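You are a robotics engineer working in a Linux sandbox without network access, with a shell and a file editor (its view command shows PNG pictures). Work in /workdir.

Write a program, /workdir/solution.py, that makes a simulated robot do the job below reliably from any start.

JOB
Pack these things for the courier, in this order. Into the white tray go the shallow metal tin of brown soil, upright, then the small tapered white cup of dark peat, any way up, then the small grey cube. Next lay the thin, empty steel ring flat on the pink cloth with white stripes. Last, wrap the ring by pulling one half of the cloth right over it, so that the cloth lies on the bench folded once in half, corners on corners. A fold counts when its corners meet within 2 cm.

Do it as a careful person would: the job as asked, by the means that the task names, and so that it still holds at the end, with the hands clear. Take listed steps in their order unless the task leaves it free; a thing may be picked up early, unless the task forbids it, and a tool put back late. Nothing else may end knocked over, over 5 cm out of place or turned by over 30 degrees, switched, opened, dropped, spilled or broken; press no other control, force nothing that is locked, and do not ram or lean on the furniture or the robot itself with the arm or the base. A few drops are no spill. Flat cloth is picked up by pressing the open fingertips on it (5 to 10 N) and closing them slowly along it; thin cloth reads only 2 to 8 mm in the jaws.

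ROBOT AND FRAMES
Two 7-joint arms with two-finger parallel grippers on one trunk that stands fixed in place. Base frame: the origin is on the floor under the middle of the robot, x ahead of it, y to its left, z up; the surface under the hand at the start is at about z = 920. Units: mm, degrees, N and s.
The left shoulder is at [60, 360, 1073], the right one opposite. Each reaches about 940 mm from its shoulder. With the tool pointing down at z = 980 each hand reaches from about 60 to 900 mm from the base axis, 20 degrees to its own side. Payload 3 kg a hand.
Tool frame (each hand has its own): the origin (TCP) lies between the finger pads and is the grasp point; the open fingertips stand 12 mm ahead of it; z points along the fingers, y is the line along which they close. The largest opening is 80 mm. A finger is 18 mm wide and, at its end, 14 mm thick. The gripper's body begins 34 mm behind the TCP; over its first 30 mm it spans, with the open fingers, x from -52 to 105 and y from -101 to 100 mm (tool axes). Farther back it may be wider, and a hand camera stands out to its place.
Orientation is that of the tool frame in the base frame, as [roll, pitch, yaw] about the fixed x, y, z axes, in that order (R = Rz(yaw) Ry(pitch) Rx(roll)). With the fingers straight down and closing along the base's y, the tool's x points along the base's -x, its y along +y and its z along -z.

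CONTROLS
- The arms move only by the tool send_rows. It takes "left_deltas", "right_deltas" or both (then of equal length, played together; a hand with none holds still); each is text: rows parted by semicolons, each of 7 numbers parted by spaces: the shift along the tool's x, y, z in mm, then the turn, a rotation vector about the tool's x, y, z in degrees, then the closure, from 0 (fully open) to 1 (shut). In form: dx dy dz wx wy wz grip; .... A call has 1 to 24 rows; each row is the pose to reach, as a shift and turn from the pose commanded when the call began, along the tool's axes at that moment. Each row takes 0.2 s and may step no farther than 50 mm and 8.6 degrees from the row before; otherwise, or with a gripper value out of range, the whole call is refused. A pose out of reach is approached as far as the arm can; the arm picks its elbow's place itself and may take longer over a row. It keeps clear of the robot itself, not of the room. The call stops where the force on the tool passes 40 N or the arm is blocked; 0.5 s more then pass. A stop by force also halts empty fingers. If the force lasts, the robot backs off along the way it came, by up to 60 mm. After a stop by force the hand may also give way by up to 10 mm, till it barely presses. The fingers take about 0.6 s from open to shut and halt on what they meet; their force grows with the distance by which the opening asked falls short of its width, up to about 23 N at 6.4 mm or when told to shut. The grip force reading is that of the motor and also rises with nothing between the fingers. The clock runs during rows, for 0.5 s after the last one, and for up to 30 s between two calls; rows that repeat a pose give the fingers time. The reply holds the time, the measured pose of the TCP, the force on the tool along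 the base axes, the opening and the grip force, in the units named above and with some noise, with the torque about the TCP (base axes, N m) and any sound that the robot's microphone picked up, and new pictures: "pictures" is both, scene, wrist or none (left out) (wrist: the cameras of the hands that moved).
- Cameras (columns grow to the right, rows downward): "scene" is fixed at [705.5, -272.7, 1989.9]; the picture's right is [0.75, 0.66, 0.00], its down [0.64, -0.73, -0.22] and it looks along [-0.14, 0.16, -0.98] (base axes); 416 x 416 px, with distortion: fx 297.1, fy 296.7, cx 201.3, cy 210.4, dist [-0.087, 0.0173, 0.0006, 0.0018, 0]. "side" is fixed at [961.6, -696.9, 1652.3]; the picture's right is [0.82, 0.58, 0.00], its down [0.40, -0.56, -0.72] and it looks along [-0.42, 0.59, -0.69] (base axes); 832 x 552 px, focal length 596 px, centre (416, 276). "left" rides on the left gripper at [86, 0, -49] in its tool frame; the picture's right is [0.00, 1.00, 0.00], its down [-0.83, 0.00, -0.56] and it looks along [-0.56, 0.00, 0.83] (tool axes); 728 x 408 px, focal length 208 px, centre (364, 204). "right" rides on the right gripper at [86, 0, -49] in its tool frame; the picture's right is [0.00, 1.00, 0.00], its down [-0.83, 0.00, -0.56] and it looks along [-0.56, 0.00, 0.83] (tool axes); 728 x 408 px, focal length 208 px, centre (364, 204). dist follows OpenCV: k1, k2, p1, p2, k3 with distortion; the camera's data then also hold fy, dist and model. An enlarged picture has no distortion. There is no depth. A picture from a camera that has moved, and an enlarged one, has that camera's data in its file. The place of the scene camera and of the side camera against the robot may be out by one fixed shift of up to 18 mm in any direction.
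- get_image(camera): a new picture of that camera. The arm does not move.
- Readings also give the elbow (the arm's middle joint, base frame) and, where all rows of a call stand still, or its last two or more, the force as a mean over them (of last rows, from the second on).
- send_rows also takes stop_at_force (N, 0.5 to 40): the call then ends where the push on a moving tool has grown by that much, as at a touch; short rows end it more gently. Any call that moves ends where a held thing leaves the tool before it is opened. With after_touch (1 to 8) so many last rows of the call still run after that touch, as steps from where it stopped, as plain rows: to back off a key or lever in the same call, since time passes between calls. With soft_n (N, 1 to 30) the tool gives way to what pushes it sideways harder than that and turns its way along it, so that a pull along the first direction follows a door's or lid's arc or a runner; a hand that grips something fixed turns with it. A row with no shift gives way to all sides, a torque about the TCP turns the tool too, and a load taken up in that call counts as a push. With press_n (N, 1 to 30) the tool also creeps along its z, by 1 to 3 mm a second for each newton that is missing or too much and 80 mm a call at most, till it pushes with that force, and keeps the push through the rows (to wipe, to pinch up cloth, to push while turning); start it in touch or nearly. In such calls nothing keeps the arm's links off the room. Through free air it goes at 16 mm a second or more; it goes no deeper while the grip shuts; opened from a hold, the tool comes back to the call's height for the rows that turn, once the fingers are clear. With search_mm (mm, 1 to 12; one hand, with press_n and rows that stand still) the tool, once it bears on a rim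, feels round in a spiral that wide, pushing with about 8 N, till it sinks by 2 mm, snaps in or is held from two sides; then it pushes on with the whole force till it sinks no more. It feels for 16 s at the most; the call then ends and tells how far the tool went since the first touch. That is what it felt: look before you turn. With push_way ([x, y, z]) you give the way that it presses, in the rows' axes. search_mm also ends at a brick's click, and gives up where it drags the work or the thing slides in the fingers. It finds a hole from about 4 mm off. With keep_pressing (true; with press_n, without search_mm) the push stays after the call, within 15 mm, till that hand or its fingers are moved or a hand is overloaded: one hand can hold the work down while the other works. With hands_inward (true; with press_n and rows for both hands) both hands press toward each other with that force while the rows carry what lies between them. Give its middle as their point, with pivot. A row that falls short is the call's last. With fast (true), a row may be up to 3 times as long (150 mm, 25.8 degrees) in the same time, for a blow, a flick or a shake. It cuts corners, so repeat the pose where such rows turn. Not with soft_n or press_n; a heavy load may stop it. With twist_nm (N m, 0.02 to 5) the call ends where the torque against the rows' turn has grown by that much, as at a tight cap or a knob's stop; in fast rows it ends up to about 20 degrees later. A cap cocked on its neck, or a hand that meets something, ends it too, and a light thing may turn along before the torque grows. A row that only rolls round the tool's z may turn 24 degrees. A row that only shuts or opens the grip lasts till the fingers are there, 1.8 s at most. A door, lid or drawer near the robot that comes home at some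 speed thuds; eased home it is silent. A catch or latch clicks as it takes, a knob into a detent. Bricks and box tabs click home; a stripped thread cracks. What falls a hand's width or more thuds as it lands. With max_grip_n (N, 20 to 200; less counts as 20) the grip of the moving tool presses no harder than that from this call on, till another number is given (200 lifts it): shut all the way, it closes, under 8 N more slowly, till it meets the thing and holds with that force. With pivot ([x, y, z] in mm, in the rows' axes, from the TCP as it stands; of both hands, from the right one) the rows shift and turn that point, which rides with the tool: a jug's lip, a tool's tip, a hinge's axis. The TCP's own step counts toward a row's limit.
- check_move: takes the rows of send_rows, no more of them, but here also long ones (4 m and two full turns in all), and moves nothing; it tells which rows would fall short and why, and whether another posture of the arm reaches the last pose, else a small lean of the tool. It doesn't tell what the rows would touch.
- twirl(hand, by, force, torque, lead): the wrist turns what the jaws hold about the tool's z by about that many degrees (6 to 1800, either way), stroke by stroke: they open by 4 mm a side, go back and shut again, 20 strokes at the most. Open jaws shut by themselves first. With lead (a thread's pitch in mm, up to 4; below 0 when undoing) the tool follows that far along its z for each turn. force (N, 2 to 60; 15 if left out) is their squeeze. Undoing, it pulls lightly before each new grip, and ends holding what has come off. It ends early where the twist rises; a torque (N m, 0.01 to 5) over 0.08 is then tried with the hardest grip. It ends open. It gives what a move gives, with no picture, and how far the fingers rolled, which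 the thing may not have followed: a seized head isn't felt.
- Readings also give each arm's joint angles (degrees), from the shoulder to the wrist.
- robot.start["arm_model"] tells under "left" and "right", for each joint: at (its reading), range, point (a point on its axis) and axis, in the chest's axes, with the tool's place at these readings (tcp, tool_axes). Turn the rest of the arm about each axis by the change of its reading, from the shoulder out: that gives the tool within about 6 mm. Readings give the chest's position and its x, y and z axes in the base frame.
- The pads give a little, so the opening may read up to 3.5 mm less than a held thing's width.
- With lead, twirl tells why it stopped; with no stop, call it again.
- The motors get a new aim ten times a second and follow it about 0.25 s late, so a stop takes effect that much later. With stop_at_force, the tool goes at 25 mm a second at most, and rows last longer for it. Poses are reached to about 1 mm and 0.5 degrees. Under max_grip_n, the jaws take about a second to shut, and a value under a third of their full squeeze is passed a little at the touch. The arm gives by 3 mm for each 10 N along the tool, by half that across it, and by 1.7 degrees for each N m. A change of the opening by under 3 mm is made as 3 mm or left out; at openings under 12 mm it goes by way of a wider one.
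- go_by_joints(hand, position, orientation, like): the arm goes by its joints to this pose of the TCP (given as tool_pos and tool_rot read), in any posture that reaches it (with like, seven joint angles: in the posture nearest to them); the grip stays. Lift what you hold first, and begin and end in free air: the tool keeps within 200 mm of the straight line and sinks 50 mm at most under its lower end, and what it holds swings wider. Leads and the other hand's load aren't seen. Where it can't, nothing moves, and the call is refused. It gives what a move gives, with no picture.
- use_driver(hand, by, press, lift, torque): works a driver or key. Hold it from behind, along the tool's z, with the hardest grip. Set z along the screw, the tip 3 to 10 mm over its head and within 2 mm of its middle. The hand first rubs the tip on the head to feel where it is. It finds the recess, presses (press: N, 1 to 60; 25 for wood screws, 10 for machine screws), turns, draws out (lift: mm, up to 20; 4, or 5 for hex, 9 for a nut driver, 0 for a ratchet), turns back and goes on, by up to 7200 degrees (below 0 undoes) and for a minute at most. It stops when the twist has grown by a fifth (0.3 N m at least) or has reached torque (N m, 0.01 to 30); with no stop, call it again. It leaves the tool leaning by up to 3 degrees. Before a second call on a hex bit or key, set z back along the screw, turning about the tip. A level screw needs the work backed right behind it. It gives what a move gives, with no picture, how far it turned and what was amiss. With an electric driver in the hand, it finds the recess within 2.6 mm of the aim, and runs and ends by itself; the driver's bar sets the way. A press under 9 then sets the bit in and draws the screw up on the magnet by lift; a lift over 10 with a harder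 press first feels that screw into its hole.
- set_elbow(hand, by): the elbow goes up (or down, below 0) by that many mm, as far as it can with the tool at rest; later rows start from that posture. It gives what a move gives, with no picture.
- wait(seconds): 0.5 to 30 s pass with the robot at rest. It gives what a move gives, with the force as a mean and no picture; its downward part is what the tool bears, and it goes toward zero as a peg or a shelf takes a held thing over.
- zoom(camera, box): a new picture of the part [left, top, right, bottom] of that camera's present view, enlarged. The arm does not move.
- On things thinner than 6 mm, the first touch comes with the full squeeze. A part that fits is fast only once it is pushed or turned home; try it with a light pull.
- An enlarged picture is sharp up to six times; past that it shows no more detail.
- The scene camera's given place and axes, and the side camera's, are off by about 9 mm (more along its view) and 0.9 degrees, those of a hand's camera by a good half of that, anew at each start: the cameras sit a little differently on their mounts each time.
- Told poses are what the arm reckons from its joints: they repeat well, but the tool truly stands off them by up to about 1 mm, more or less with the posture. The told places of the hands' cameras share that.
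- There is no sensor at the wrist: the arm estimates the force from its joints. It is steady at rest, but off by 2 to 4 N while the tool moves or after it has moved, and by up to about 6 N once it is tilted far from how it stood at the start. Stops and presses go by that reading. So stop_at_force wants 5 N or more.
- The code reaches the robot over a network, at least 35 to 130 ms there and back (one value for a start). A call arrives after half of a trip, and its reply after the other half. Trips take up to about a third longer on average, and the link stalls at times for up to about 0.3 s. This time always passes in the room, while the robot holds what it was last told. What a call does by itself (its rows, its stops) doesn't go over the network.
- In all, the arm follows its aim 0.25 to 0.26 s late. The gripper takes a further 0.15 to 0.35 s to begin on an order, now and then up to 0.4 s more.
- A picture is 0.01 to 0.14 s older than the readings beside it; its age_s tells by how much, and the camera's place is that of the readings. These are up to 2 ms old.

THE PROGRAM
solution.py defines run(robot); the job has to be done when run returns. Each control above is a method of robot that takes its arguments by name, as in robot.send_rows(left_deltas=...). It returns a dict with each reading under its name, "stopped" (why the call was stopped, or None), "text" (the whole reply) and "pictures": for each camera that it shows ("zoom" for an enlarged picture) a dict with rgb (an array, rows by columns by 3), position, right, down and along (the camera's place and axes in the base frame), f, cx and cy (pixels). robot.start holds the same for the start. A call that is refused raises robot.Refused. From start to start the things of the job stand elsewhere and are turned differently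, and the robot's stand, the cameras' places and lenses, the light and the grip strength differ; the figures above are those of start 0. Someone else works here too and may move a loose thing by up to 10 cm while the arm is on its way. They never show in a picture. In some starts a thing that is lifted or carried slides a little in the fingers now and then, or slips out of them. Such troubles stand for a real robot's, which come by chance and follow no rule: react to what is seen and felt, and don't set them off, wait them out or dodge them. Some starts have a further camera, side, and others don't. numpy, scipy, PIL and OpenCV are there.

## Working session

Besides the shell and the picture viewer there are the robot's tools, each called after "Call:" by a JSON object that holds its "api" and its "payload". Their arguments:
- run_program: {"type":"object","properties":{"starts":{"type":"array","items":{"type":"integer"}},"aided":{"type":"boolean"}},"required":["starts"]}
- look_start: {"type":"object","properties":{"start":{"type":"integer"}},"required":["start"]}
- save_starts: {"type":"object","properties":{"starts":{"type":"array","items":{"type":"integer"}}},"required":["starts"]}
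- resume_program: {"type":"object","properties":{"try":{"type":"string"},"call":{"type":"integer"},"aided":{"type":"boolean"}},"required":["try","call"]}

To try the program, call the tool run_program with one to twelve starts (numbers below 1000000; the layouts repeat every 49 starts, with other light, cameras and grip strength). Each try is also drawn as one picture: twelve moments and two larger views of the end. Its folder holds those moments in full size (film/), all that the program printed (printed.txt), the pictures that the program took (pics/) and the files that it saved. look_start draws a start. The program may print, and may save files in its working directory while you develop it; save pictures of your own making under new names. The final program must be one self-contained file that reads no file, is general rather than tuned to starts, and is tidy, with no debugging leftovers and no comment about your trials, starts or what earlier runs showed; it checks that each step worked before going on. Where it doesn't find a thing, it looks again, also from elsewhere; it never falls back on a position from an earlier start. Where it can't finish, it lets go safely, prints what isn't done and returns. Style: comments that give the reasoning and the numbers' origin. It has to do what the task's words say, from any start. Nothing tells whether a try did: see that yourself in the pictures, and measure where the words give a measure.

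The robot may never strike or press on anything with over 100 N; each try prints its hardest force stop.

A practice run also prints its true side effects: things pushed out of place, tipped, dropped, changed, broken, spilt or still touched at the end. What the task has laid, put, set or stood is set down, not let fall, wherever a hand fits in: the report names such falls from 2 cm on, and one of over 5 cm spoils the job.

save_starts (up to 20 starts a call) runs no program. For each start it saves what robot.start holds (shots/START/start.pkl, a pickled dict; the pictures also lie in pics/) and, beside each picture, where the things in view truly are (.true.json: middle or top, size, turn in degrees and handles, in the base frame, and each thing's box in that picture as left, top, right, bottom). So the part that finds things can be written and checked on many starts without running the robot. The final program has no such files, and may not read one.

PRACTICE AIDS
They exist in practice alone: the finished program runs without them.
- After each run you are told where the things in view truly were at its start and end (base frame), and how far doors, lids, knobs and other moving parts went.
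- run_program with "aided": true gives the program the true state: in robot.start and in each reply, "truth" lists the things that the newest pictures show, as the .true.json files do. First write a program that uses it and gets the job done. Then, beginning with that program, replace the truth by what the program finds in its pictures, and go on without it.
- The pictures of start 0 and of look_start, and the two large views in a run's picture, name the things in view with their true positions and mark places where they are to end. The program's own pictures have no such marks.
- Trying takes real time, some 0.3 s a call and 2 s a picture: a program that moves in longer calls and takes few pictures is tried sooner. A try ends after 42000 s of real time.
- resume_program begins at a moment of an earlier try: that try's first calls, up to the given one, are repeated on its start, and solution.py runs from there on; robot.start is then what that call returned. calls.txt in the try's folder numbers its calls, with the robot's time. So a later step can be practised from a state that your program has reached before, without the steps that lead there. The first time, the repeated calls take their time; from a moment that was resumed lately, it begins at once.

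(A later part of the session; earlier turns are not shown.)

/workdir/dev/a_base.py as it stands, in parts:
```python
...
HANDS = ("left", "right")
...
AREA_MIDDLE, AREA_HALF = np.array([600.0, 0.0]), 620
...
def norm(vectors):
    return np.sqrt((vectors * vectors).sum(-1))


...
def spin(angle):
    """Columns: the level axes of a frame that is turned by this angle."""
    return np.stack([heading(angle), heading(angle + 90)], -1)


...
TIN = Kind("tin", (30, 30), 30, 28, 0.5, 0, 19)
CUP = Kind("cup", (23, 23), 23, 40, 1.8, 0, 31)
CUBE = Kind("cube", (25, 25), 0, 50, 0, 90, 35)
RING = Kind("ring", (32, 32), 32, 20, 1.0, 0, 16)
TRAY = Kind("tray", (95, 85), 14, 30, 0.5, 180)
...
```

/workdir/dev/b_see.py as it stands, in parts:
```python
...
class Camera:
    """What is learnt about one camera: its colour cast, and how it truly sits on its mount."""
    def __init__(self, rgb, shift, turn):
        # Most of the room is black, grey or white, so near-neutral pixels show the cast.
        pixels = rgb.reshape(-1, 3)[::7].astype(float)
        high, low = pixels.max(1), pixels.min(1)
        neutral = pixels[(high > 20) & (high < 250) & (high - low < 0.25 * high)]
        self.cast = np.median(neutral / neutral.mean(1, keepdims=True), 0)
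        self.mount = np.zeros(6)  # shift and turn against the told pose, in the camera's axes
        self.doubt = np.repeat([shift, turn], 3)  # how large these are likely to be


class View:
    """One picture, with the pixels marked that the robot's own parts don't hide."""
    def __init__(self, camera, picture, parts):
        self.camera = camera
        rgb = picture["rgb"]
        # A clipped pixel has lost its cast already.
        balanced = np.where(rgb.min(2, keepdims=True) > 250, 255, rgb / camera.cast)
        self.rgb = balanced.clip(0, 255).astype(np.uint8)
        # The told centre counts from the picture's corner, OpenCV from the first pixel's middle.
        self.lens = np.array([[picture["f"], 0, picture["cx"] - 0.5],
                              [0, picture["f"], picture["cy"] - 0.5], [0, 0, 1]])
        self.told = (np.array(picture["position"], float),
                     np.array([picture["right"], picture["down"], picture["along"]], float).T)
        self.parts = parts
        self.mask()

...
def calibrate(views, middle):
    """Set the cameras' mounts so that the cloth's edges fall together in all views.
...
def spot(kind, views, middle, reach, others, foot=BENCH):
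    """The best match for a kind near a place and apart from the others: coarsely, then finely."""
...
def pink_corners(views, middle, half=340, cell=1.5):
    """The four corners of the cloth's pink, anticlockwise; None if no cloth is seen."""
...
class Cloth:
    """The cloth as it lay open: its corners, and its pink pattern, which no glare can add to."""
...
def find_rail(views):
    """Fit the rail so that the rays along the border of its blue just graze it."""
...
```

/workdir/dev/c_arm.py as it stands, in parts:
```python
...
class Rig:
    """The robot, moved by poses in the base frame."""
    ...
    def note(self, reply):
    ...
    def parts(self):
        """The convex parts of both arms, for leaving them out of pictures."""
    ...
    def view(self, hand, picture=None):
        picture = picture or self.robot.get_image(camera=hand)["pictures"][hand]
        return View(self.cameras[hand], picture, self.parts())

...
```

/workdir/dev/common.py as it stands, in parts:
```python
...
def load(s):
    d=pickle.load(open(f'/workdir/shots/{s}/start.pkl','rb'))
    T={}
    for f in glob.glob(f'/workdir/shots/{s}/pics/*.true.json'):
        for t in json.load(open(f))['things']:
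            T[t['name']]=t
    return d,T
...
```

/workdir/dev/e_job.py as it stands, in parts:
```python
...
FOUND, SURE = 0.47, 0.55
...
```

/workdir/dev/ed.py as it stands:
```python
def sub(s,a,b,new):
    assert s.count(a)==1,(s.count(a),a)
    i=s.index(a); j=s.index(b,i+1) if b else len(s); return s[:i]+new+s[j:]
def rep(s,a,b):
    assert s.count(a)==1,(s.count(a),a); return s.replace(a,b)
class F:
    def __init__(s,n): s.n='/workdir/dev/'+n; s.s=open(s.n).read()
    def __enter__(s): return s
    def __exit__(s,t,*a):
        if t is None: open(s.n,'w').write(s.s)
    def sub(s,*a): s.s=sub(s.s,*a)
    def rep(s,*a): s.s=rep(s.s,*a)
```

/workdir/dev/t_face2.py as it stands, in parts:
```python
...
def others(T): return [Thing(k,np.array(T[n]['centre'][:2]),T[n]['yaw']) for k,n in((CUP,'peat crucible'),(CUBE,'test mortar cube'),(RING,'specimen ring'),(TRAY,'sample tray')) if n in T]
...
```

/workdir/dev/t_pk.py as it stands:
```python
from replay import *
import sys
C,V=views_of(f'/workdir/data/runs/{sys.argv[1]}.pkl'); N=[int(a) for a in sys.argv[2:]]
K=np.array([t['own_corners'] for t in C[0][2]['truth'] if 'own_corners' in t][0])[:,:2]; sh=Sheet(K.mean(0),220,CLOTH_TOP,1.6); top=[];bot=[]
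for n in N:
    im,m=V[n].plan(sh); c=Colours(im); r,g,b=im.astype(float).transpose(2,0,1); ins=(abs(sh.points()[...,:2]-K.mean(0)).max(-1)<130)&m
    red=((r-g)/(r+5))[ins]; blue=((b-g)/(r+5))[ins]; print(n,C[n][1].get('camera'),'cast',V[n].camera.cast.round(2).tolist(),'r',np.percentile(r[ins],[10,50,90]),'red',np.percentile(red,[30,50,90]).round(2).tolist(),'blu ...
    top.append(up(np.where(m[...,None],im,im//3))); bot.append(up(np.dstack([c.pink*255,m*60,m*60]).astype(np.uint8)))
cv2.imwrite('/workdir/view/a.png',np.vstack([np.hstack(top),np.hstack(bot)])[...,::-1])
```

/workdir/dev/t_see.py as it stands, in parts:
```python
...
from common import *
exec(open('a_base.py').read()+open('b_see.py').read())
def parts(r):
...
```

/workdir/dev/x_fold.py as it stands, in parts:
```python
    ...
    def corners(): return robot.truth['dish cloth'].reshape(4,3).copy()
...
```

```bash
cd /workdir/dev; mkdir -p ../data/bak040; cp a_base.py b_see.py c_arm.py d_plan.py e_job.py ../data/bak040/; cat replay.py; PYTHONPATH=. python - <<'EOF'
from ed import F
with F('b_see.py') as f:
    f.rep('''        # Most of the room is black, grey or white, so near-neutral pixels show the cast.
        pixels = rgb.reshape(-1, 3)[::7].astype(float)
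        high, low = pixels.max(1), pixels.min(1)
        neutral = pixels[(high > 20) & (high < 250) & (high - low < 0.25 * high)]
        self.cast = np.median(neutral / neutral.mean(1, keepdims=True), 0)
''','''        # Most of the room is black, grey or white, so the middling tint is near the cast, however
        # strong that is. The pixels that are neutral by it, within 15 %, then tell it more exactly.
        pixels = rgb.reshape(-1, 3)[::7].astype(float)
        pixels = pixels[(pixels.max(1) > 20) & (pixels.max(1) < 250)]
        tints = pixels / pixels.mean(1, keepdims=True)
        self.cast = np.median(tints, 0)
        for _ in range(4):
            self.cast = np.median(tints[np.ptp(tints / self.cast, axis=1) < 0.15], 0)
''')
EOF
python t_pk.py 040_792 3 4 8 100 101 102
```

```text
"""Offline: rebuild calibrated views for each picture of a recorded run."""
import pickle, numpy as np, cv2, wrap
from common import sheet
G={'log':lambda *a:None,'__name__':'__main__'}; exec(wrap.source(),G); globals().update({k:v for k,v in G.items() if k not in('wrap','__name__')}); wrapa=G['wrap']
np.set_printoptions(precision=1,suppress=True,linewidth=200)
def views_of(path):
    C=pickle.load(open(path,'rb'))
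    class R: start=C[0][2]
    rig=Rig(R); V={}
    first=[rig.view(h,C[0][2]['pictures'][h]) for h in HANDS]
    for n,(name,k,r) in enumerate(C):
        if 'left_tool_pos' in r: rig.note(r)
        if name=='get_image' and k['camera'] in HANDS: V[n]=rig.view(k['camera'],r['pictures'][k['camera']])
        if name=='zoom': V[n]=View(rig.cameras[k['camera']],r['pictures']['zoom'],rig.parts())
        if n==9:
            S=first+list(V.values()); calibrate(S,pink_corners(S,AREA_MIDDLE,AREA_HALF,3).mean(0))
    return C,V
def up(im): return np.ascontiguousarray(im.transpose(1,0,2)[::-1,::-1] if im.ndim==3 else im.T[::-1,::-1])
3 left cast [1.06, 1.0, 0.94] r [144. 156. 169.] red [0.29, 0.34, 0.36] blue [0.083, 0.113, 0.123] pink 0.81
4 right cast [1.23, 0.97, 0.79] r [196. 205. 206.] red [0.22, 0.28, 0.33] blue [0.087, 0.119, 0.133] pink 0.78
8 right cast [1.23, 0.97, 0.79] r [200. 206. 206.] red [0.22, 0.27, 0.3] blue [0.096, 0.129, 0.142] pink 0.77
100 left cast [1.06, 1.0, 0.94] r [154. 181. 198.] red [0.28, 0.34, 0.36] blue [0.073, 0.112, 0.122] pink 0.81
101 right cast [1.23, 0.97, 0.79] r [178. 201. 206.] red [0.24, 0.3, 0.34] blue [0.084, 0.121, 0.133] pink 0.78
102 scene cast [1.02, 1.0, 0.97] r [128. 150. 163.] red [0.33, 0.37, 0.39] blue [0.091, 0.112, 0.125] pink 0.78
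```

View /workdir/view/a.png

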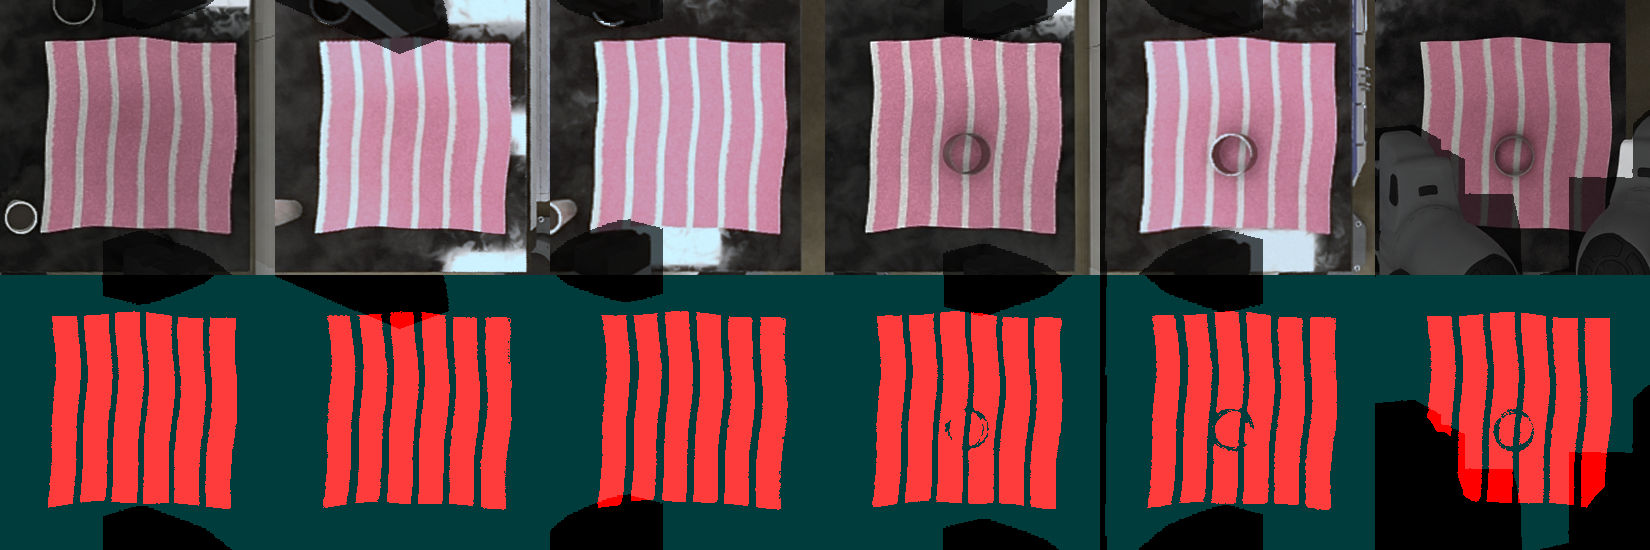

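```bash
cd /workdir/dev; PYTHONPATH=. python - <<'EOF'
from ed import F
with F('b_see.py') as f:
    f.rep('''        # A clipped pixel has lost its cast already.
        balanced = np.where(rgb.min(2, keepdims=True) > 250, 255, rgb / camera.cast)
        self.rgb = balanced.clip(0, 255).astype(np.uint8)
''','''        balanced = rgb / camera.cast
        # A clipped channel reads too low. In white and in pink it is no lower than the others.
        self.rgb = np.where(rgb > 250, balanced.max(2, keepdims=True), balanced).clip(0, 255).astype(np.uint8)
''')
EOF
python t_pk.py 040_792 3 4 8 100 101 102; cat t_rail3.py; cat t_see.py | head -40; ls ../data/runs | wc -l
```

```text
3 left cast [1.06, 1.0, 0.94] r [144. 156. 169.] red [0.29, 0.34, 0.36] blue [0.083, 0.113, 0.123] pink 0.81
4 right cast [1.23, 0.97, 0.79] r [196. 205. 222.] red [0.22, 0.28, 0.33] blue [0.087, 0.119, 0.133] pink 0.79
8 right cast [1.23, 0.97, 0.79] r [200. 206. 235.] red [0.21, 0.27, 0.3] blue [0.096, 0.129, 0.142] pink 0.78
100 left cast [1.06, 1.0, 0.94] r [154. 181. 198.] red [0.28, 0.34, 0.36] blue [0.073, 0.112, 0.122] pink 0.81
101 right cast [1.23, 0.97, 0.79] r [178. 201. 215.] red [0.24, 0.3, 0.34] blue [0.083, 0.121, 0.133] pink 0.79
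102 scene cast [1.02, 1.0, 0.97] r [128. 150. 163.] red [0.33, 0.37, 0.39] blue [0.091, 0.112, 0.125] pink 0.78
from t_rail2 import *
import glob
from multiprocessing import Pool
big=G['largest']
def one(name):
    try: V,H,T=survey_views(name)
    except Exception as e: return name+' ERR'
    if T is None: return name+' no truth'
    out=[]
    for cut in (0,350):
        def cutting(m):
            m=big(m)
            if m.shape==(307,307) and cut:
                sh=Sheet(AREA_MIDDLE+[200,0],AREA_HALF+300,BENCH+20,6.0); a=sh.points()[...,:2]@heading(T['yaw']+90); m=m&(a>a[m].min()+cut)
            return m
        G['largest']=cutting; r=find_rail(H); G['largest']=big
        out.append(np.r_[(r.xy-T['top'][:2])@spin(T['yaw']+90)-[-232,505],r.yaw-T['yaw']-90] if r else None)
    bad=any(o is None or abs(o[:2]).max()>6.5 or abs(o[2])>1 for o in out)
    return f'{name} {out}'.replace('array','') if bad else '.'
if __name__=='__main__':
    N=[f.split('/')[-1][:-4] for f in sorted(glob.glob('/workdir/data/runs/0[2-3]*.pkl'))]
    with Pool(2) as p:
        for s in p.imap(one,N): print(s,end='' if s=='.' else '\n',flush=True)
    print(len(N))
import sys,time
from common import *
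exec(open('a_base.py').read()+open('b_see.py').read())
def parts(r):
    out=[]
    for h in HANDS:
        p=np.array(r[h+'_tool_pos']); R=Rotation.from_euler('xyz',r[h+'_tool_rot'],degrees=True).as_matrix()
        out+=[q@R.T+p for q in fingers(r[h+'_grip_width'])+BODY]
    return out
def survey(s):
    o=pickle.load(open(f'/workdir/data/survey_{s}.pkl','rb'))
    C={c:Camera(o[0]['pictures'][c]['rgb'],*((20,1) if c=='scene' else (4,.5))) for c in('left','right','scene')}
    V=[View(C[c],o[k]['pictures'][c],parts(o[k])) for k in(0,1,3) for c in HANDS]+[View(C['scene'],o[k]['pictures']['zoom'],parts(o[k-1])) for k in(2,4)]
    return V,C
NAMES={TIN:'wet soil tin',CUP:'peat crucible',CUBE:'test mortar cube',RING:'specimen ring',TRAY:'sample tray'}
np.set_printoptions(precision=2,suppress=True,linewidth=160)
if __name__=='__main__':
    RR=[]
    for s in (0,5,6,16,28,32,34,'34b',39):
        V,C=survey(s); T=load(str(s).strip('b'))[1]
        t=time.time(); q=calibrate(V,T['dish cloth']['centre']); print(s,'calib %.2f %.1fs'%(q,time.time()-t),*[c.mount for c in C.values()])
        t=time.time(); line=''
        for k,n in NAMES.items():
            th=spot(k,V,AREA_MIDDLE,AREA_HALF); e=th.xy-T[n]['centre'][:2]
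            line+=' %s %.2f (%.1f %.1f %.1f)'%(k.name,th.score,*e,wrap(th.yaw-T[n]['yaw'],k.period) if k.period else 0)
        print('  ',line,'%.1fs'%(time.time()-t))
        t=time.time(); r=find_rail(V[:6]); b=T['island right side']; E=spin(b['yaw']+90)
        print('   rail',(r.xy-b['top'][:2])@E,round(r.yaw-b['yaw']-90,2),'%.1fs'%(time.time()-t))
        R=find_rail.rays.copy(); R[...,:2]=(R[...,:2]-b['top'][:2])@E; RR.append(R)
    pickle.dump(np.vstack(RR),open('../data/railrays.pkl','wb'))
133
```

```bash
cd /workdir/dev; sed -n 140,560p e_job.py
```

```text
        views, doubtful = [], []
        for number, place in enumerate([*places, *places, *grid((450, 750), (300, 0, -300))]):
            views += self.look_down(place, number)
            self.update(views[-2:], place, kind)
            thing = max((spot(shape, views, place, 190, self.things.values()) for shape in SHAPES.get(kind, [kind])),
                        key=lambda thing: thing.score)
            log("  search", kind.name, thing.kind.lying, thing.kind.rim, thing.xy, thing.yaw, thing.score)
            # Seen from one side only, a glare can pass for a thing.
            if thing.score > (FOUND if number else SURE):
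                return self.note(thing)
            doubtful += [thing] if number else []
        # White on white, a lying cup shows only its shaded side: a third of its outline.
        if kind == CUP and TRAY in self.things:
            thing = spot(LYING_CUP, views, self.things[TRAY].xy, 70, self.things.values())
            log("  in tray", thing.xy, thing.score)
            if thing.score > 0.32:
                print("The cup is nowhere else, and shows faintly at the tray.")
                return self.note(thing)
        thing = max(doubtful, key=lambda thing: thing.score)
        # From high up, metal that mirrors the cloth shows as little. The look from near by will tell.
        if thing.score < (0.32 if thing.kind.lying else 0.4):
            raise Trouble(f"the {kind.name} is not to be seen")
        print(f"The {kind.name} shows only faintly.")
        return self.note(thing)

    def in_place(self, kind):
        thing = self.things[kind]
        if kind is RING:
            fold = self.fold()
            along, across = (thing.xy - fold.ring_place()) @ spin(bearing(fold.way))
            return -7 < along < 12 and abs(across) < 25  # off the crease, but not much farther than planned
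        return not thing.kind.upset and self.things[TRAY].beside(thing.points()).max() < 0

    # ---- moving things

    def places(self, kind):
        """Where the thing may be set down, and the seats that it has to leave free."""
        if kind is RING:
            return np.r_[self.fold().ring_place(), BENCH + 1][None], []
        tray = self.things[TRAY]
        packed = [self.things[other] for other in list(SEATS)[:list(SEATS).index(kind)]]
        later = list(SEATS)[len(packed) + 1:]
        chosen = seats(tray, self.cloth.middle, packed)
        return tray_places(tray, kind), [chosen[other] for other in later]

    def draw_ring_nearer(self):
        rig, ring = self.rig, self.things[RING]
        hand, hook, drawn = best_hook(ring, self.obstacles(RING))
        self.go({hand: at_height(hook, hook[2] + 30)})
        rig.lower(hand, hook)
        rig.play({hand: steps([rig.pose[hand], at_height(drawn, rig.pose[hand][2])], GENTLE)}, stop_at_force=10)
        self.rise(hand, RING)
        if RING not in self.update(self.look(ring.xy, hand), ring.xy):
            self.search(RING)

    def stand_tin_up(self):
        """Stand it on the cloth, the one place that is sure to have room for a leaning hand."""
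        tin = self.things[TIN]
        hand, pose = best_peek(tin, self.obstacles(TIN))
        self.go({hand: pose})
        views = self.look(tin.xy, hand)
        seen = self.update(views, tin.xy)
        if TIN not in seen or self.things[TIN].score < FOUND or norm(self.things[TIN].xy - tin.xy) > 25:
            return self.search(TIN)
        tin = soil_ahead(self.things[TIN], views[0]) if tin.kind is LYING_TIN else self.things[TIN]
        hand, held, grip, end = best_righting(tin, self.cloth.middle, self.obstacles(TIN))
        self.go({hand: at_height(grip, pose[2])})
        with suppress(Trouble):  # the next look tells whether it worked
            self.take(hand, held, grip)
        self.unload(hand, held, end)
        if held is ENDWISE_TIN or held is UPTURNED_TIN:  # it should lie on its side now, and is best seen from near by
            return self.note(Thing(LYING_TIN, end[:2], end[3] + 90 * (held is ENDWISE_TIN)))
        self.search(TIN)

    def approach(self, kind, failed):
        """Bring a hand over the thing and see that it is still there. Returns the hand and its grip.

        Grips that the arm can't make are added to the failed ones.
        """
        for _ in range(10):
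            planned = self.things[kind]
            if kind is RING and min(norm(planned.xy - SHOULDER[hand][:2]) for hand in HANDS) > GRIP_REACH:
                self.draw_ring_nearer()
                continue
            if planned.kind.upset:
                self.stand_tin_up()
                continue
            places, reserved = self.places(kind)
            barred = [(hand, grip[4]) for hand, grip in failed if planned.beside(grip) < 0]
            hand, grip, end = best_transfer(planned, places, self.obstacles(kind), reserved, barred)
            log("approach", kind.name, hand, grip, end)
            try:
                self.go({hand: at_height(grip, planned.foot + kind.height + HOVER)})
                self.carry_route(hand, kind, load_points(planned, grip), at_height(grip, grip[2] + CARRY), end, [grip])
            except Trouble:
                failed.append((hand, grip))
                continue
            if kind not in self.update(self.look(planned.xy, hand), planned.xy):
                self.search(kind)
                continue
            thing = self.things[kind]
            shift = np.r_[thing.xy - planned.xy, 0, wrap(thing.yaw - planned.yaw, kind.period or 360), 0, 0]
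            # The plan leaves room for small shifts. A lying cup's yaw is known only to 10 degrees.
            if norm(shift[:2]) < 8 and abs(shift[3]) < 8 + 10 * thing.kind.lying:
                return hand, grip + shift
        raise Trouble(f"could not get over the {kind.name}")

    def take(self, hand, kind, grip):
        rig = self.rig
        if rig.lower(hand, grip) > 3:
            raise Trouble(f"the hand met something on its way down to the {kind.name}")
        width = rig.jaws(hand, 0, max_grip_n=20 if kind is RING else 200)  # the thin ring gives
        log("width", width)
        # The pads give by up to 3.5 mm, and the cup is gripped under its rim or, lying, by its ends.
        if not -8 < width - 2 * kind.half[1] < (14 if kind is LYING_CUP else 4):
            raise Trouble(f"the jaws read {width:.0f} mm, which is not the {kind.name}")
        rig.load[hand] = load_points(self.things[kind], grip)
        self.carry(hand, kind, [opened(at_height(grip, grip[2] + CARRY), 0)], GENTLE)

    def carry(self, hand, kind, path, pace):
        self.rig.move({hand: path}, pace)
        if self.rig.width(hand) < kind.half[1]:
            raise Trouble(f"the {kind.name} slipped out of the fingers")

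    def carry_to(self, hand, kind, pose):
        rig = self.rig
        self.carry(hand, kind, self.carry_route(hand, kind, rig.load[hand], rig.pose[hand], pose), STEADY)

    def put(self, hand, kind, grip):
        """Carry the thing to its place, see that the place is still there, and set it down."""
        rig, thing = self.rig, self.things[kind]
        stepped_back, felt = False, []
        for _ in range(6):
            places, reserved = self.places(kind)
            pose = best_set_down(hand, thing, grip, places, self.obstacles(kind), reserved + felt)[1]
            if pose is None:
                raise Trouble(f"there is no room to set the {kind.name} down")
            log("put", pose)
            self.carry_to(hand, kind, pose)
            views = self.look(pose[:2], hand)
            seen = self.update(views, pose[:2], kind)
            if kind is RING and not self.cloth_in_place(views):
                self.find_cloth(views)
            elif kind is not RING and TRAY not in seen and not stepped_back:
                self.carry_to(hand, kind, grip)  # the arm may hide the tray: step back for a clear view
                stepped_back = TRAY in self.update(self.look(pose[:2], hand), pose[:2], kind)
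                if not stepped_back:
                    raise Lost("the tray is not where it was")
                continue
            if norm(self.places(kind)[0].mean(0) - places.mean(0)) > 5:
                stepped_back = False
                continue
            above = rig.pose[hand].copy()
            short = rig.lower(hand, opened(at_height(pose, pose[2] - 1), 0))
            log("short", short)
            if rig.width(hand) < kind.half[1]:
                raise Trouble(f"the {kind.name} slipped out of the fingers")
            if short < 18:  # it may have slid down in the fingers; the tray's rim is 26 mm high
                self.note(holding(thing, grip, pose))
                return self.release(hand, kind, pose[5])
            felt.append(replace(holding(thing, grip, pose), kind=PEG))  # something unseen lies there
            self.carry(hand, kind, [above], GENTLE)
        raise Trouble(f"the place for the {kind.name} is not clear")

    def release(self, hand, kind, opening):
        rig = self.rig
        rig.jaws(hand, max(opening, rig.width(hand) + 8), max_grip_n=200)
        rig.load[hand] = None
        self.rise(hand, kind)

    def rise(self, hand, kind):
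        pose = self.rig.pose[hand]
        self.rig.move({hand: [at_height(pose, max(pose[2], BENCH + kind.height + HOVER + 10))]}, (15, 3, 80))

    def unload(self, hand, kind, pose):
        """Set down at this pose what the hand still holds, if anything, and draw back."""
        rig = self.rig
        if rig.load[hand] is not None and rig.width(hand) > kind.half[1]:
            with suppress(Trouble):
                self.carry(hand, kind, [at_height(rig.pose[hand], max(pose[2] + CARRY, rig.pose[hand][2]))], GENTLE)
                self.carry_to(hand, kind, pose)
                rig.lower(hand, opened(pose, 0))
            if rig.width(hand) > kind.half[1] and rig.pose[hand][2] > pose[2] + 18:
                raise Trouble(f"the {kind.name} can't be set down")
        if rig.load[hand] is not None:
            self.note(replace(self.things[kind], xy=rig.pose[hand][:2].copy()))
        if rig.width(hand) < kind.half[1]:  # empty jaws open only once they are clear of the thing
            self.rise(hand, kind)
        self.release(hand, kind, pose[5])

    def bring(self, kind):
        """One step of the packing: do it, look at the result, and do it again if need be."""
        for needed in (TRAY, kind):
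            if needed not in self.things:
                self.search(needed)
        failed = []
        for _ in range(8):
            if self.in_place(kind):
                return
            hand, grip = self.approach(kind, failed)
            if self.in_place(kind):  # so the look from near by says
                return
            kind = self.things[kind].kind  # as it stands or lies now
            try:
                self.take(hand, kind, grip)
                self.put(hand, kind, grip)
            except Trouble as trouble:
                print(f"Trying again: {trouble}.")
                slipped = self.rig.load[hand] is not None and self.rig.width(hand) < kind.half[1]
                if not slipped and not isinstance(trouble, Lost):
                    failed.append((hand, grip))
                self.unload(hand, kind, grip)  # back where it came from
                self.search(TRAY if isinstance(trouble, Lost) else kind)
                continue
            place = self.things[kind].xy
            seen = self.update(self.look(place, hand), place)
            if kind not in seen:
                self.search(kind)
            elif kind is not RING and TRAY not in seen:
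                self.search(TRAY)
        if not self.in_place(kind):
            raise Trouble(f"the {kind.name} would not stay where it was put")

    def pack(self, kind):
        """Put a thing into the tray. Before and after, see to any that should be there and isn't."""
        for due in 2 * list(SEATS)[:list(SEATS).index(kind) + 1]:
            self.bring(due)

    def check_tray(self):
        """A last look at the tray, as the arms have worked beside it since it was packed."""
        place = self.things[TRAY].xy
        seen = self.update(self.look_down(place), place)
        for kind in (TRAY, *SEATS):
            if kind not in seen:
                self.search(kind)
        self.pack(CUBE)

    def lay_ring(self):
        self.choose_fold()
        self.bring(RING)

    # ---- the cloth

    def cloth_in_place(self, views):
        shift = self.cloth.shift(views, self.cloth.middle, 190)
        return shift is not None and norm(shift) < 6

    def find_cloth(self, views=()):
        """Measure the cloth anew, from both sides with the hands that are free."""
        free = [hand for hand in HANDS if self.rig.load[hand] is None]
        middle = self.cloth.middle
        for hand in free:
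            x, _, *rest = STANDS[hand == "right"][hand]
            pose = np.r_[middle + (x, SIDE[hand] * (170 if len(free) == 2 else 300)), rest]
            self.rig.tried({hand: route(hand, self.rig.pose[hand], drawn_in(hand, pose), self.obstacles())})
        self.cloth = Cloth([*views, *self.look(middle, *free)], middle)
        log("cloth found", self.cloth.corners.ravel())

    def choose_fold(self):
        """Choose the easiest fold that the two arms can make without meeting."""
        options = []
        for fold in folds(self.cloth.corners):
            ends = {hand: fold.ends(hand, self.obstacles(RING)) for hand in HANDS}
            # Of two that are alike, rather the one toward the robot.
            options.append((sum(end[0] for end in ends.values()) + 0.1 * fold.way[0], fold, ends))
        options.sort(key=lambda option: option[0])
        for cost, fold, ends in options + options[:1]:
            self.way = fold.way
            log("fold option", cost, fold.way)
            if self.rig.can_follow({hand: [at_height(PARK[hand], 1250)] for hand in HANDS},
                                   {hand: [at_height(ends[hand][1], BENCH + 90)] for hand in HANDS},
                                   {hand: fold.arc(*ends[hand][1:], 0, 180)[::6] for hand in HANDS}):
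                return

    def fold(self):
        return max(folds(self.cloth.corners), key=lambda fold: fold.way @ self.way)

    def over_corners(self):
        """Bring both hands over their corners and measure these from near by. Returns the fold."""
        for _ in range(3):
            fold = self.fold()
            self.go({hand: at_height(fold.ends(hand, self.obstacles(RING))[1], BENCH + 90) for hand in HANDS})
            views = self.look(fold.middle, *HANDS)
            self.update(views, fold.middle)
            if not self.cloth_in_place(views):
                self.find_cloth()
            elif not self.in_place(RING):
                self.bring(RING)
            else:
                for hand in HANDS:
                    edge = fold.pose(hand, fold.source[hand], 0, 0, 0, 0)[:2]
                    fold.inset[hand] -= self.cloth.bulge(views, edge, -fold.way)
                log("insets", fold.inset)
                return fold
        raise Trouble("the cloth and the ring do not lie still")

    def press(self, openings, force):
        """Press the fingertips of both hands on the cloth, for one row at each of these openings."""
        self.rig.play({hand: np.array([opened(self.rig.pose[hand], opening) for opening in openings])
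                       for hand in HANDS}, press_n=force)

    def holds_cloth(self):
        log("widths", [self.rig.width(hand) for hand in HANDS])
        return all(self.rig.width(hand) > 0.9 for hand in HANDS)  # thin cloth reads 2 mm or more

    def swing(self, fold, ends, first, last):
        self.rig.play({hand: steps([self.rig.pose[hand], *fold.arc(*ends[hand], first, last)], STEADY)
                       for hand in HANDS})

    def smooth(self, fold):
        """Let go, stroke the tabs open with the rear fingers, and press their bends flat."""
        rig, wide = self.rig, fold.STROKE_OPENING
        start = {hand: rig.pose[hand].copy() for hand in HANDS}

        def move(pace, *points):
            rig.move({hand: [np.r_[pose[:2] + along * fold.way, fold.PINCH_Z + up, pose[3:5], wide]
                             for along, up in points] for hand, pose in start.items()}, pace)

        # The rear fingertip goes from 20 mm behind the TCP onto the bend, 6 mm over the lower layer.
        move((10, 3, 12), (0, fold.RELEASE_Z - fold.PINCH_Z))
        move((14, 3, 30), (0, 6), (fold.STROKE, 6))
        self.press([wide] * 4, 7)
        move((20, 3, 30), (fold.STROKE, 66))

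    def pull_over(self):
        """One try at the fold. Returns it with its corners as last seen, or None if a grip failed."""
        rig, fold = self.rig, self.over_corners()
        ends = {hand: fold.ends(hand, self.obstacles(RING))[1:] for hand in HANDS}
        log("fold", ends)
        rig.move({hand: [at_height(ends[hand][0], fold.PINCH_Z + 4)] for hand in HANDS}, STEADY)
        self.press([fold.OPENING] * 5, 7)
        self.press([*np.linspace(fold.OPENING, 0, 9)[1:], 0], 7)
        if self.holds_cloth():
            self.swing(fold, ends, 20, 90)
        if self.holds_cloth():
            # The pinch drags the cloth along, by nearly half of the jaws' opening.
            views = self.look(fold.middle, *HANDS)
            for hand in HANDS:
                shift = self.cloth.shift(views, fold.target[hand])
                shift = -12 * fold.way if shift is None else shift
                ends[hand][1][:2] += shift
                fold.target[hand] = fold.target[hand] + shift
            self.swing(fold, ends, 100, 180)
        if self.holds_cloth():
            self.smooth(fold)
            return fold
        # Lay the cloth open again with whichever hand still has it.
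        pinch, release = ends["left"]
        gone = np.clip((rig.pose["left"] - pinch)[:2] @ fold.way / norm((release - pinch)[:2]), 0, 1)
        if gone > 0.02:
            self.swing(fold, ends, np.degrees(np.arccos(1 - 2 * gone)), 20)
            rig.move({hand: [opened(at_height(ends[hand][0], fold.RELEASE_Z), 0)] for hand in HANDS}, STEADY)
        rig.move({hand: [opened(rig.pose[hand], 30), opened(at_height(rig.pose[hand], BENCH + 80), 30)]
                  for hand in HANDS}, (20, 3, 12))
        return None

    def check_fold(self, fold):
        """Measure by how much the corners on each side miss each other, and see that the ring is hidden."""
        # The hands go back along their arc, which is known to be clear, to halfway down the sides.
        rig = self.rig
        rig.tried({hand: [fold.pose(hand, fold.target[hand], -70, BENCH + 160, *rig.pose[hand][4:])] for hand in HANDS})
        views = self.look(fold.middle + 75 * fold.way, *HANDS)
        for hand in HANDS:
            outward, target = SIDE[hand] * fold.left, fold.target[hand]
            corner = cloth_corner(views, target, outward + fold.way)
            beyond = pink_reach(views, target - 150 * fold.way - 35 * outward, -fold.way, 40)
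            if corner is None or beyond is None:
                raise Trouble(f"the fold is not to be seen on the {hand}")
            # The outline shows only a top corner that sticks out. One that falls short is given away by
            # the crease: of the side's length, what isn't in the lower layer or the bend (4 mm) is on top.
            out = np.maximum([(corner - target) @ fold.way, (corner - target) @ outward], 0)
            over = self.cloth.side - 4 - 2 * (150 + beyond)
            log("  over", over, "outline", corner - target)
            miss = max(norm(out), abs(over))
            if miss > 20:
                raise Trouble(f"the cloth's corners on the {hand} miss each other by {miss:.0f} mm")
        if spot(RING, views, self.things[RING].xy, 125, []).score > FOUND:
            raise Trouble("the ring is not covered")

    def wrap_ring(self):
        for _ in range(4):
            if fold := self.pull_over():
                return self.check_fold(fold)
            print("Trying again: a hand lost the cloth.")
            self.find_cloth()
        raise Trouble("the fingers would not hold the cloth")

    def let_go(self):
        """Set down whatever is still held, open the jaws and raise the hands."""
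        rig = self.rig
        for hand in HANDS:
            if rig.pose[hand][5] == 0:
                short = rig.lower(hand, at_height(rig.pose[hand], BENCH + 18))
                if short > 3 and not rig.reading["stopped"]:
                    print(f"The {hand} hand can't set down what it holds, and keeps hold of it.")
                    continue
                rig.jaws(hand, min(rig.width(hand) + 20, 80))
            if rig.pose[hand][2] < BENCH + 150:
                rig.play({hand: steps([rig.pose[hand], at_height(rig.pose[hand], BENCH + 170)], STEADY)})


def run(robot):
    job = Job(robot)
    todo = [("finding the things", job.survey),
            ("the tin into the tray", lambda: job.pack(TIN)),
            ("the cup into the tray", lambda: job.pack(CUP)),
            ("the cube into the tray", lambda: job.pack(CUBE)),
            ("the ring onto the cloth", job.lay_ring),
            ("the fold over the ring", job.wrap_ring),
            ("the last look at the tray", job.check_tray)]
    try:
        while todo:
            todo[0][1]()
            print(f"Done: {todo.pop(0)[0]}.")
    except Exception as trouble:  # whatever went wrong, the hands still have to let go
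        log(__import__("traceback").format_exc())
        print(f"Not done: {'; '.join(name for name, _ in todo)}. Reason: {trouble}.")
    job.let_go()
```

```bash
cd /workdir/dev; cat t_rail2.py | head -30; cat > t_surv.py <<'EOF'
"""Offline: the whole survey on recorded runs, optionally with a made-up cast and exposure."""
import sys,glob,copy
from replay import *
from multiprocessing import Pool
NAMES={TRAY:'sample tray',TIN:'wet soil tin',CUBE:'test mortar cube',RING:'specimen ring',CUP:'peat crucible'}
def one(a):
    name,stress=a
    C=pickle.load(open(f'/workdir/data/runs/{name}.pkl','rb'))[:10]
    if 'truth' not in C[0][2]: return name+' no truth'
    rng=np.random.default_rng(abs(hash(name))%1000); note=''
    if stress:
        for c in ('left','right','scene'):
            c0=Camera(C[0][2]['pictures'][c]['rgb'],1,1).cast; w=rng.choice([-0.17,0.25,0.2,-0.1]); e=rng.choice([0.7,1,1.25]); g=np.array([1+w,1-abs(w)*0.12,1-0.88*w])*e/c0; note+=f' {c[0]}{w},{e}'
            for n,k,r in C:
                for key,p in r.get('pictures',{}).items():
                    if key==c or (key=='zoom' and c=='scene'): p['rgb']=np.where(p['rgb']>250,255,(p['rgb']*g).clip(0,255)).astype(np.uint8)
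    class R: start=C[0][2]
    rig=Rig(R); S=[rig.view(h,C[0][2]['pictures'][h]) for h in HANDS]; T={}
    for nm,k,r in C:
        for t in r.get('truth',[]): T[t['name']]=t
        if 'left_tool_pos' in r: rig.note(r)
        if nm=='get_image' and k['camera'] in HANDS: S.append(rig.view(k['camera'],r['pictures'][k['camera']]))
        if nm=='zoom': S.append(View(rig.cameras[k['camera']],r['pictures']['zoom'],rig.parts()))
    try:
        mid=pink_corners(S,AREA_MIDDLE,AREA_HALF,3).mean(0); ok=calibrate(S,mid); cl=Cloth(S,mid)
        K=np.array(T['dish cloth']['own_corners'])[:,:2]; ce=norm(cl.corners[:,None]-K).min(1).max()
        line=f'{name}{note} cal {ok} cloth {ce:.0f}'; bad=not ok or ce>8; th={}
        for k,n in NAMES.items():
            t=spot(k,S,AREA_MIDDLE,AREA_HALF,th.values()); th[k]=t; e=norm(t.xy-np.array(T[n].get('centre',T[n].get('top')))[:2])
            line+=f' {k.name} {t.score:.2f}/{e:.0f}'; bad|=e>6 or t.score<FOUND
        r=find_rail([v for v in S if v.camera is not rig.cameras['scene']]); b=T['island right side']
        e=abs((r.xy-b['top'][:2])@spin(b['yaw']+90)-[-232,505]).max(); line+=f' rail {e:.0f}'; bad|=e>6.5
    except Exception as e: return f'BAD {name}{note} {e!r}'
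    return ('BAD ' if bad else 'ok ')+line
if __name__=='__main__':
    N=[f.split('/')[-1][:-4] for f in sorted(glob.glob(f'/workdir/data/runs/{sys.argv[1]}.pkl'))]
    with Pool(2) as p:
        for s in p.imap(one,[(n,int(sys.argv[2])) for n in N]): print(s,flush=True)
EOF
nproc; time python t_surv.py '040_79*' 0; python wrap.py
```

```text
from replay import *
import sys
def survey_views(name):
    C=pickle.load(open(f'/workdir/data/runs/{name}.pkl','rb'))[:10]
    class R: start=C[0][2]
    rig=Rig(R); V=[rig.view(h,C[0][2]['pictures'][h]) for h in HANDS]
    for n,(nm,k,r) in enumerate(C):
        if 'left_tool_pos' in r: rig.note(r)
        if nm=='get_image': V.append(rig.view(k['camera'],r['pictures'][k['camera']]))
        if nm=='zoom': V.append(View(rig.cameras['scene'],r['pictures']['zoom'],rig.parts()))
    calibrate(V,pink_corners(V,AREA_MIDDLE,AREA_HALF,3).mean(0))
    T=[t for c in C for t in c[2].get('truth',[]) if t['name']=='island right side']
    return V,[v for v in V if v.camera is not rig.cameras['scene']],T[0] if T else None
if __name__=='__main__':
    V,H,T=survey_views(sys.argv[1]); out=[]
    for v in V:
        b=Colours(v.rgb).blue; m=largest(cv2.morphologyEx(b.astype(np.uint8),cv2.MORPH_OPEN,np.ones((3,3))))
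        im=v.rgb.copy(); im[v.open==0]//=2
        for mm,c in((b,(255,255,0)),(m,(255,0,0))): cv2.drawContours(im,cv2.findContours(mm.astype(np.uint8),cv2.RETR_EXTERNAL,cv2.CHAIN_APPROX_NONE)[0],-1,c,2)
        out.append(cv2.resize(im,(436,245)))
    sh=Sheet(AREA_MIDDLE+[200,0],AREA_HALF+300,BENCH+20,6.0)
    passed,seen=agreed(H,sh,lambda c:c.blue|(c.grey>170)); blue=agreed(H,sh,lambda c:c.blue)[0]
    a=sh.shrunk((passed==seen)&(blue>=2),6); im=np.dstack([255*largest(a),120*a,50*blue]).astype(np.uint8)
    img=np.vstack([np.hstack(out[i:i+3]) for i in(0,3,6)]); img=np.hstack([img,cv2.resize(up(im)[:,:153],(367,735),interpolation=0)])
    cv2.imwrite('/workdir/view/a.png',img[...,::-1]); print(find_rail(H),T)
2
ok 040_790 cal True cloth 3 tray 0.64/0 tin 0.61/1 cube 0.71/1 ring 0.71/3 cup 0.62/1 rail 4
ok 040_791 cal True cloth 4 tray 0.58/1 tin 0.65/0 cube 0.76/1 ring 0.73/1 cup 0.66/1 rail 3
ok 040_792 cal True cloth 4 tray 0.59/2 tin 0.69/2 cube 0.69/2 ring 0.76/2 cup 0.69/3 rail 2
ok 040_794 cal True cloth 2 tray 0.54/1 tin 0.67/0 cube 0.67/0 ring 0.72/3 cup 0.70/2 rail 2
ok 040_795 cal True cloth 2 tray 0.59/2 tin 0.62/2 cube 0.70/2 ring 0.71/3 cup 0.65/1 rail 6
ok 040_796 cal True cloth 5 tray 0.66/1 tin 0.66/2 cube 0.73/2 ring 0.74/1 cup 0.71/3 rail 3
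frozen
real	0m20.227s
user	0m36.883s
sys	0m1.362s
```

```bash
cd /workdir/dev; python t_surv.py '0[234]*' 0 > /tmp/s0.txt 2>&1; grep -c ^ok /tmp/s0.txt; grep -v ^ok /tmp/s0.txt | grep -v 'no truth'
```

```text
116
BAD 029_26 cal True cloth 4 tray 0.46/0 tin 0.69/0 cube 0.71/0 ring 0.73/4 cup 0.65/1 rail 2
BAD 033_501 cal True cloth 4 tray 0.58/3 tin 0.53/1 cube 0.66/1 ring 0.71/5 cup 0.64/3 rail 7
BAD 034_599 cal True cloth 5 tray 0.54/1 tin 0.57/2 cube 0.71/1 ring 0.71/4 cup 0.66/1 rail 7
```

```bash
cd /workdir/dev; python t_surv.py '0[34]*' 1 > /tmp/s1.txt 2>&1; grep -c ^ok /tmp/s1.txt; grep -v ^ok /tmp/s1.txt | grep -v 'no truth'
```

```text
61
BAD 033_501 l0.2,1.0 r0.25,0.7 s-0.17,0.7 cal True cloth 5 tray 0.60/2 tin 0.51/1 cube 0.67/1 ring 0.71/5 cup 0.64/3 rail 11
BAD 034_574 l-0.17,1.0 r-0.17,1.0 s-0.1,0.7 cal True cloth 4 tray 0.58/2 tin 0.69/1 cube 0.68/2 ring 0.72/2 cup 0.66/1 rail 7
BAD 034_599 l0.25,0.7 r0.2,1.0 s0.2,1.0 cal True cloth 5 tray 0.54/1 tin 0.58/2 cube 0.71/1 ring 0.72/4 cup 0.66/1 rail 9
BAD 034_600 l0.25,0.7 r-0.17,0.7 s0.2,1.25 cal True cloth 4 tray 0.58/2 tin 0.64/2 cube 0.59/2 ring 0.72/2 cup 0.64/2 rail 11
```

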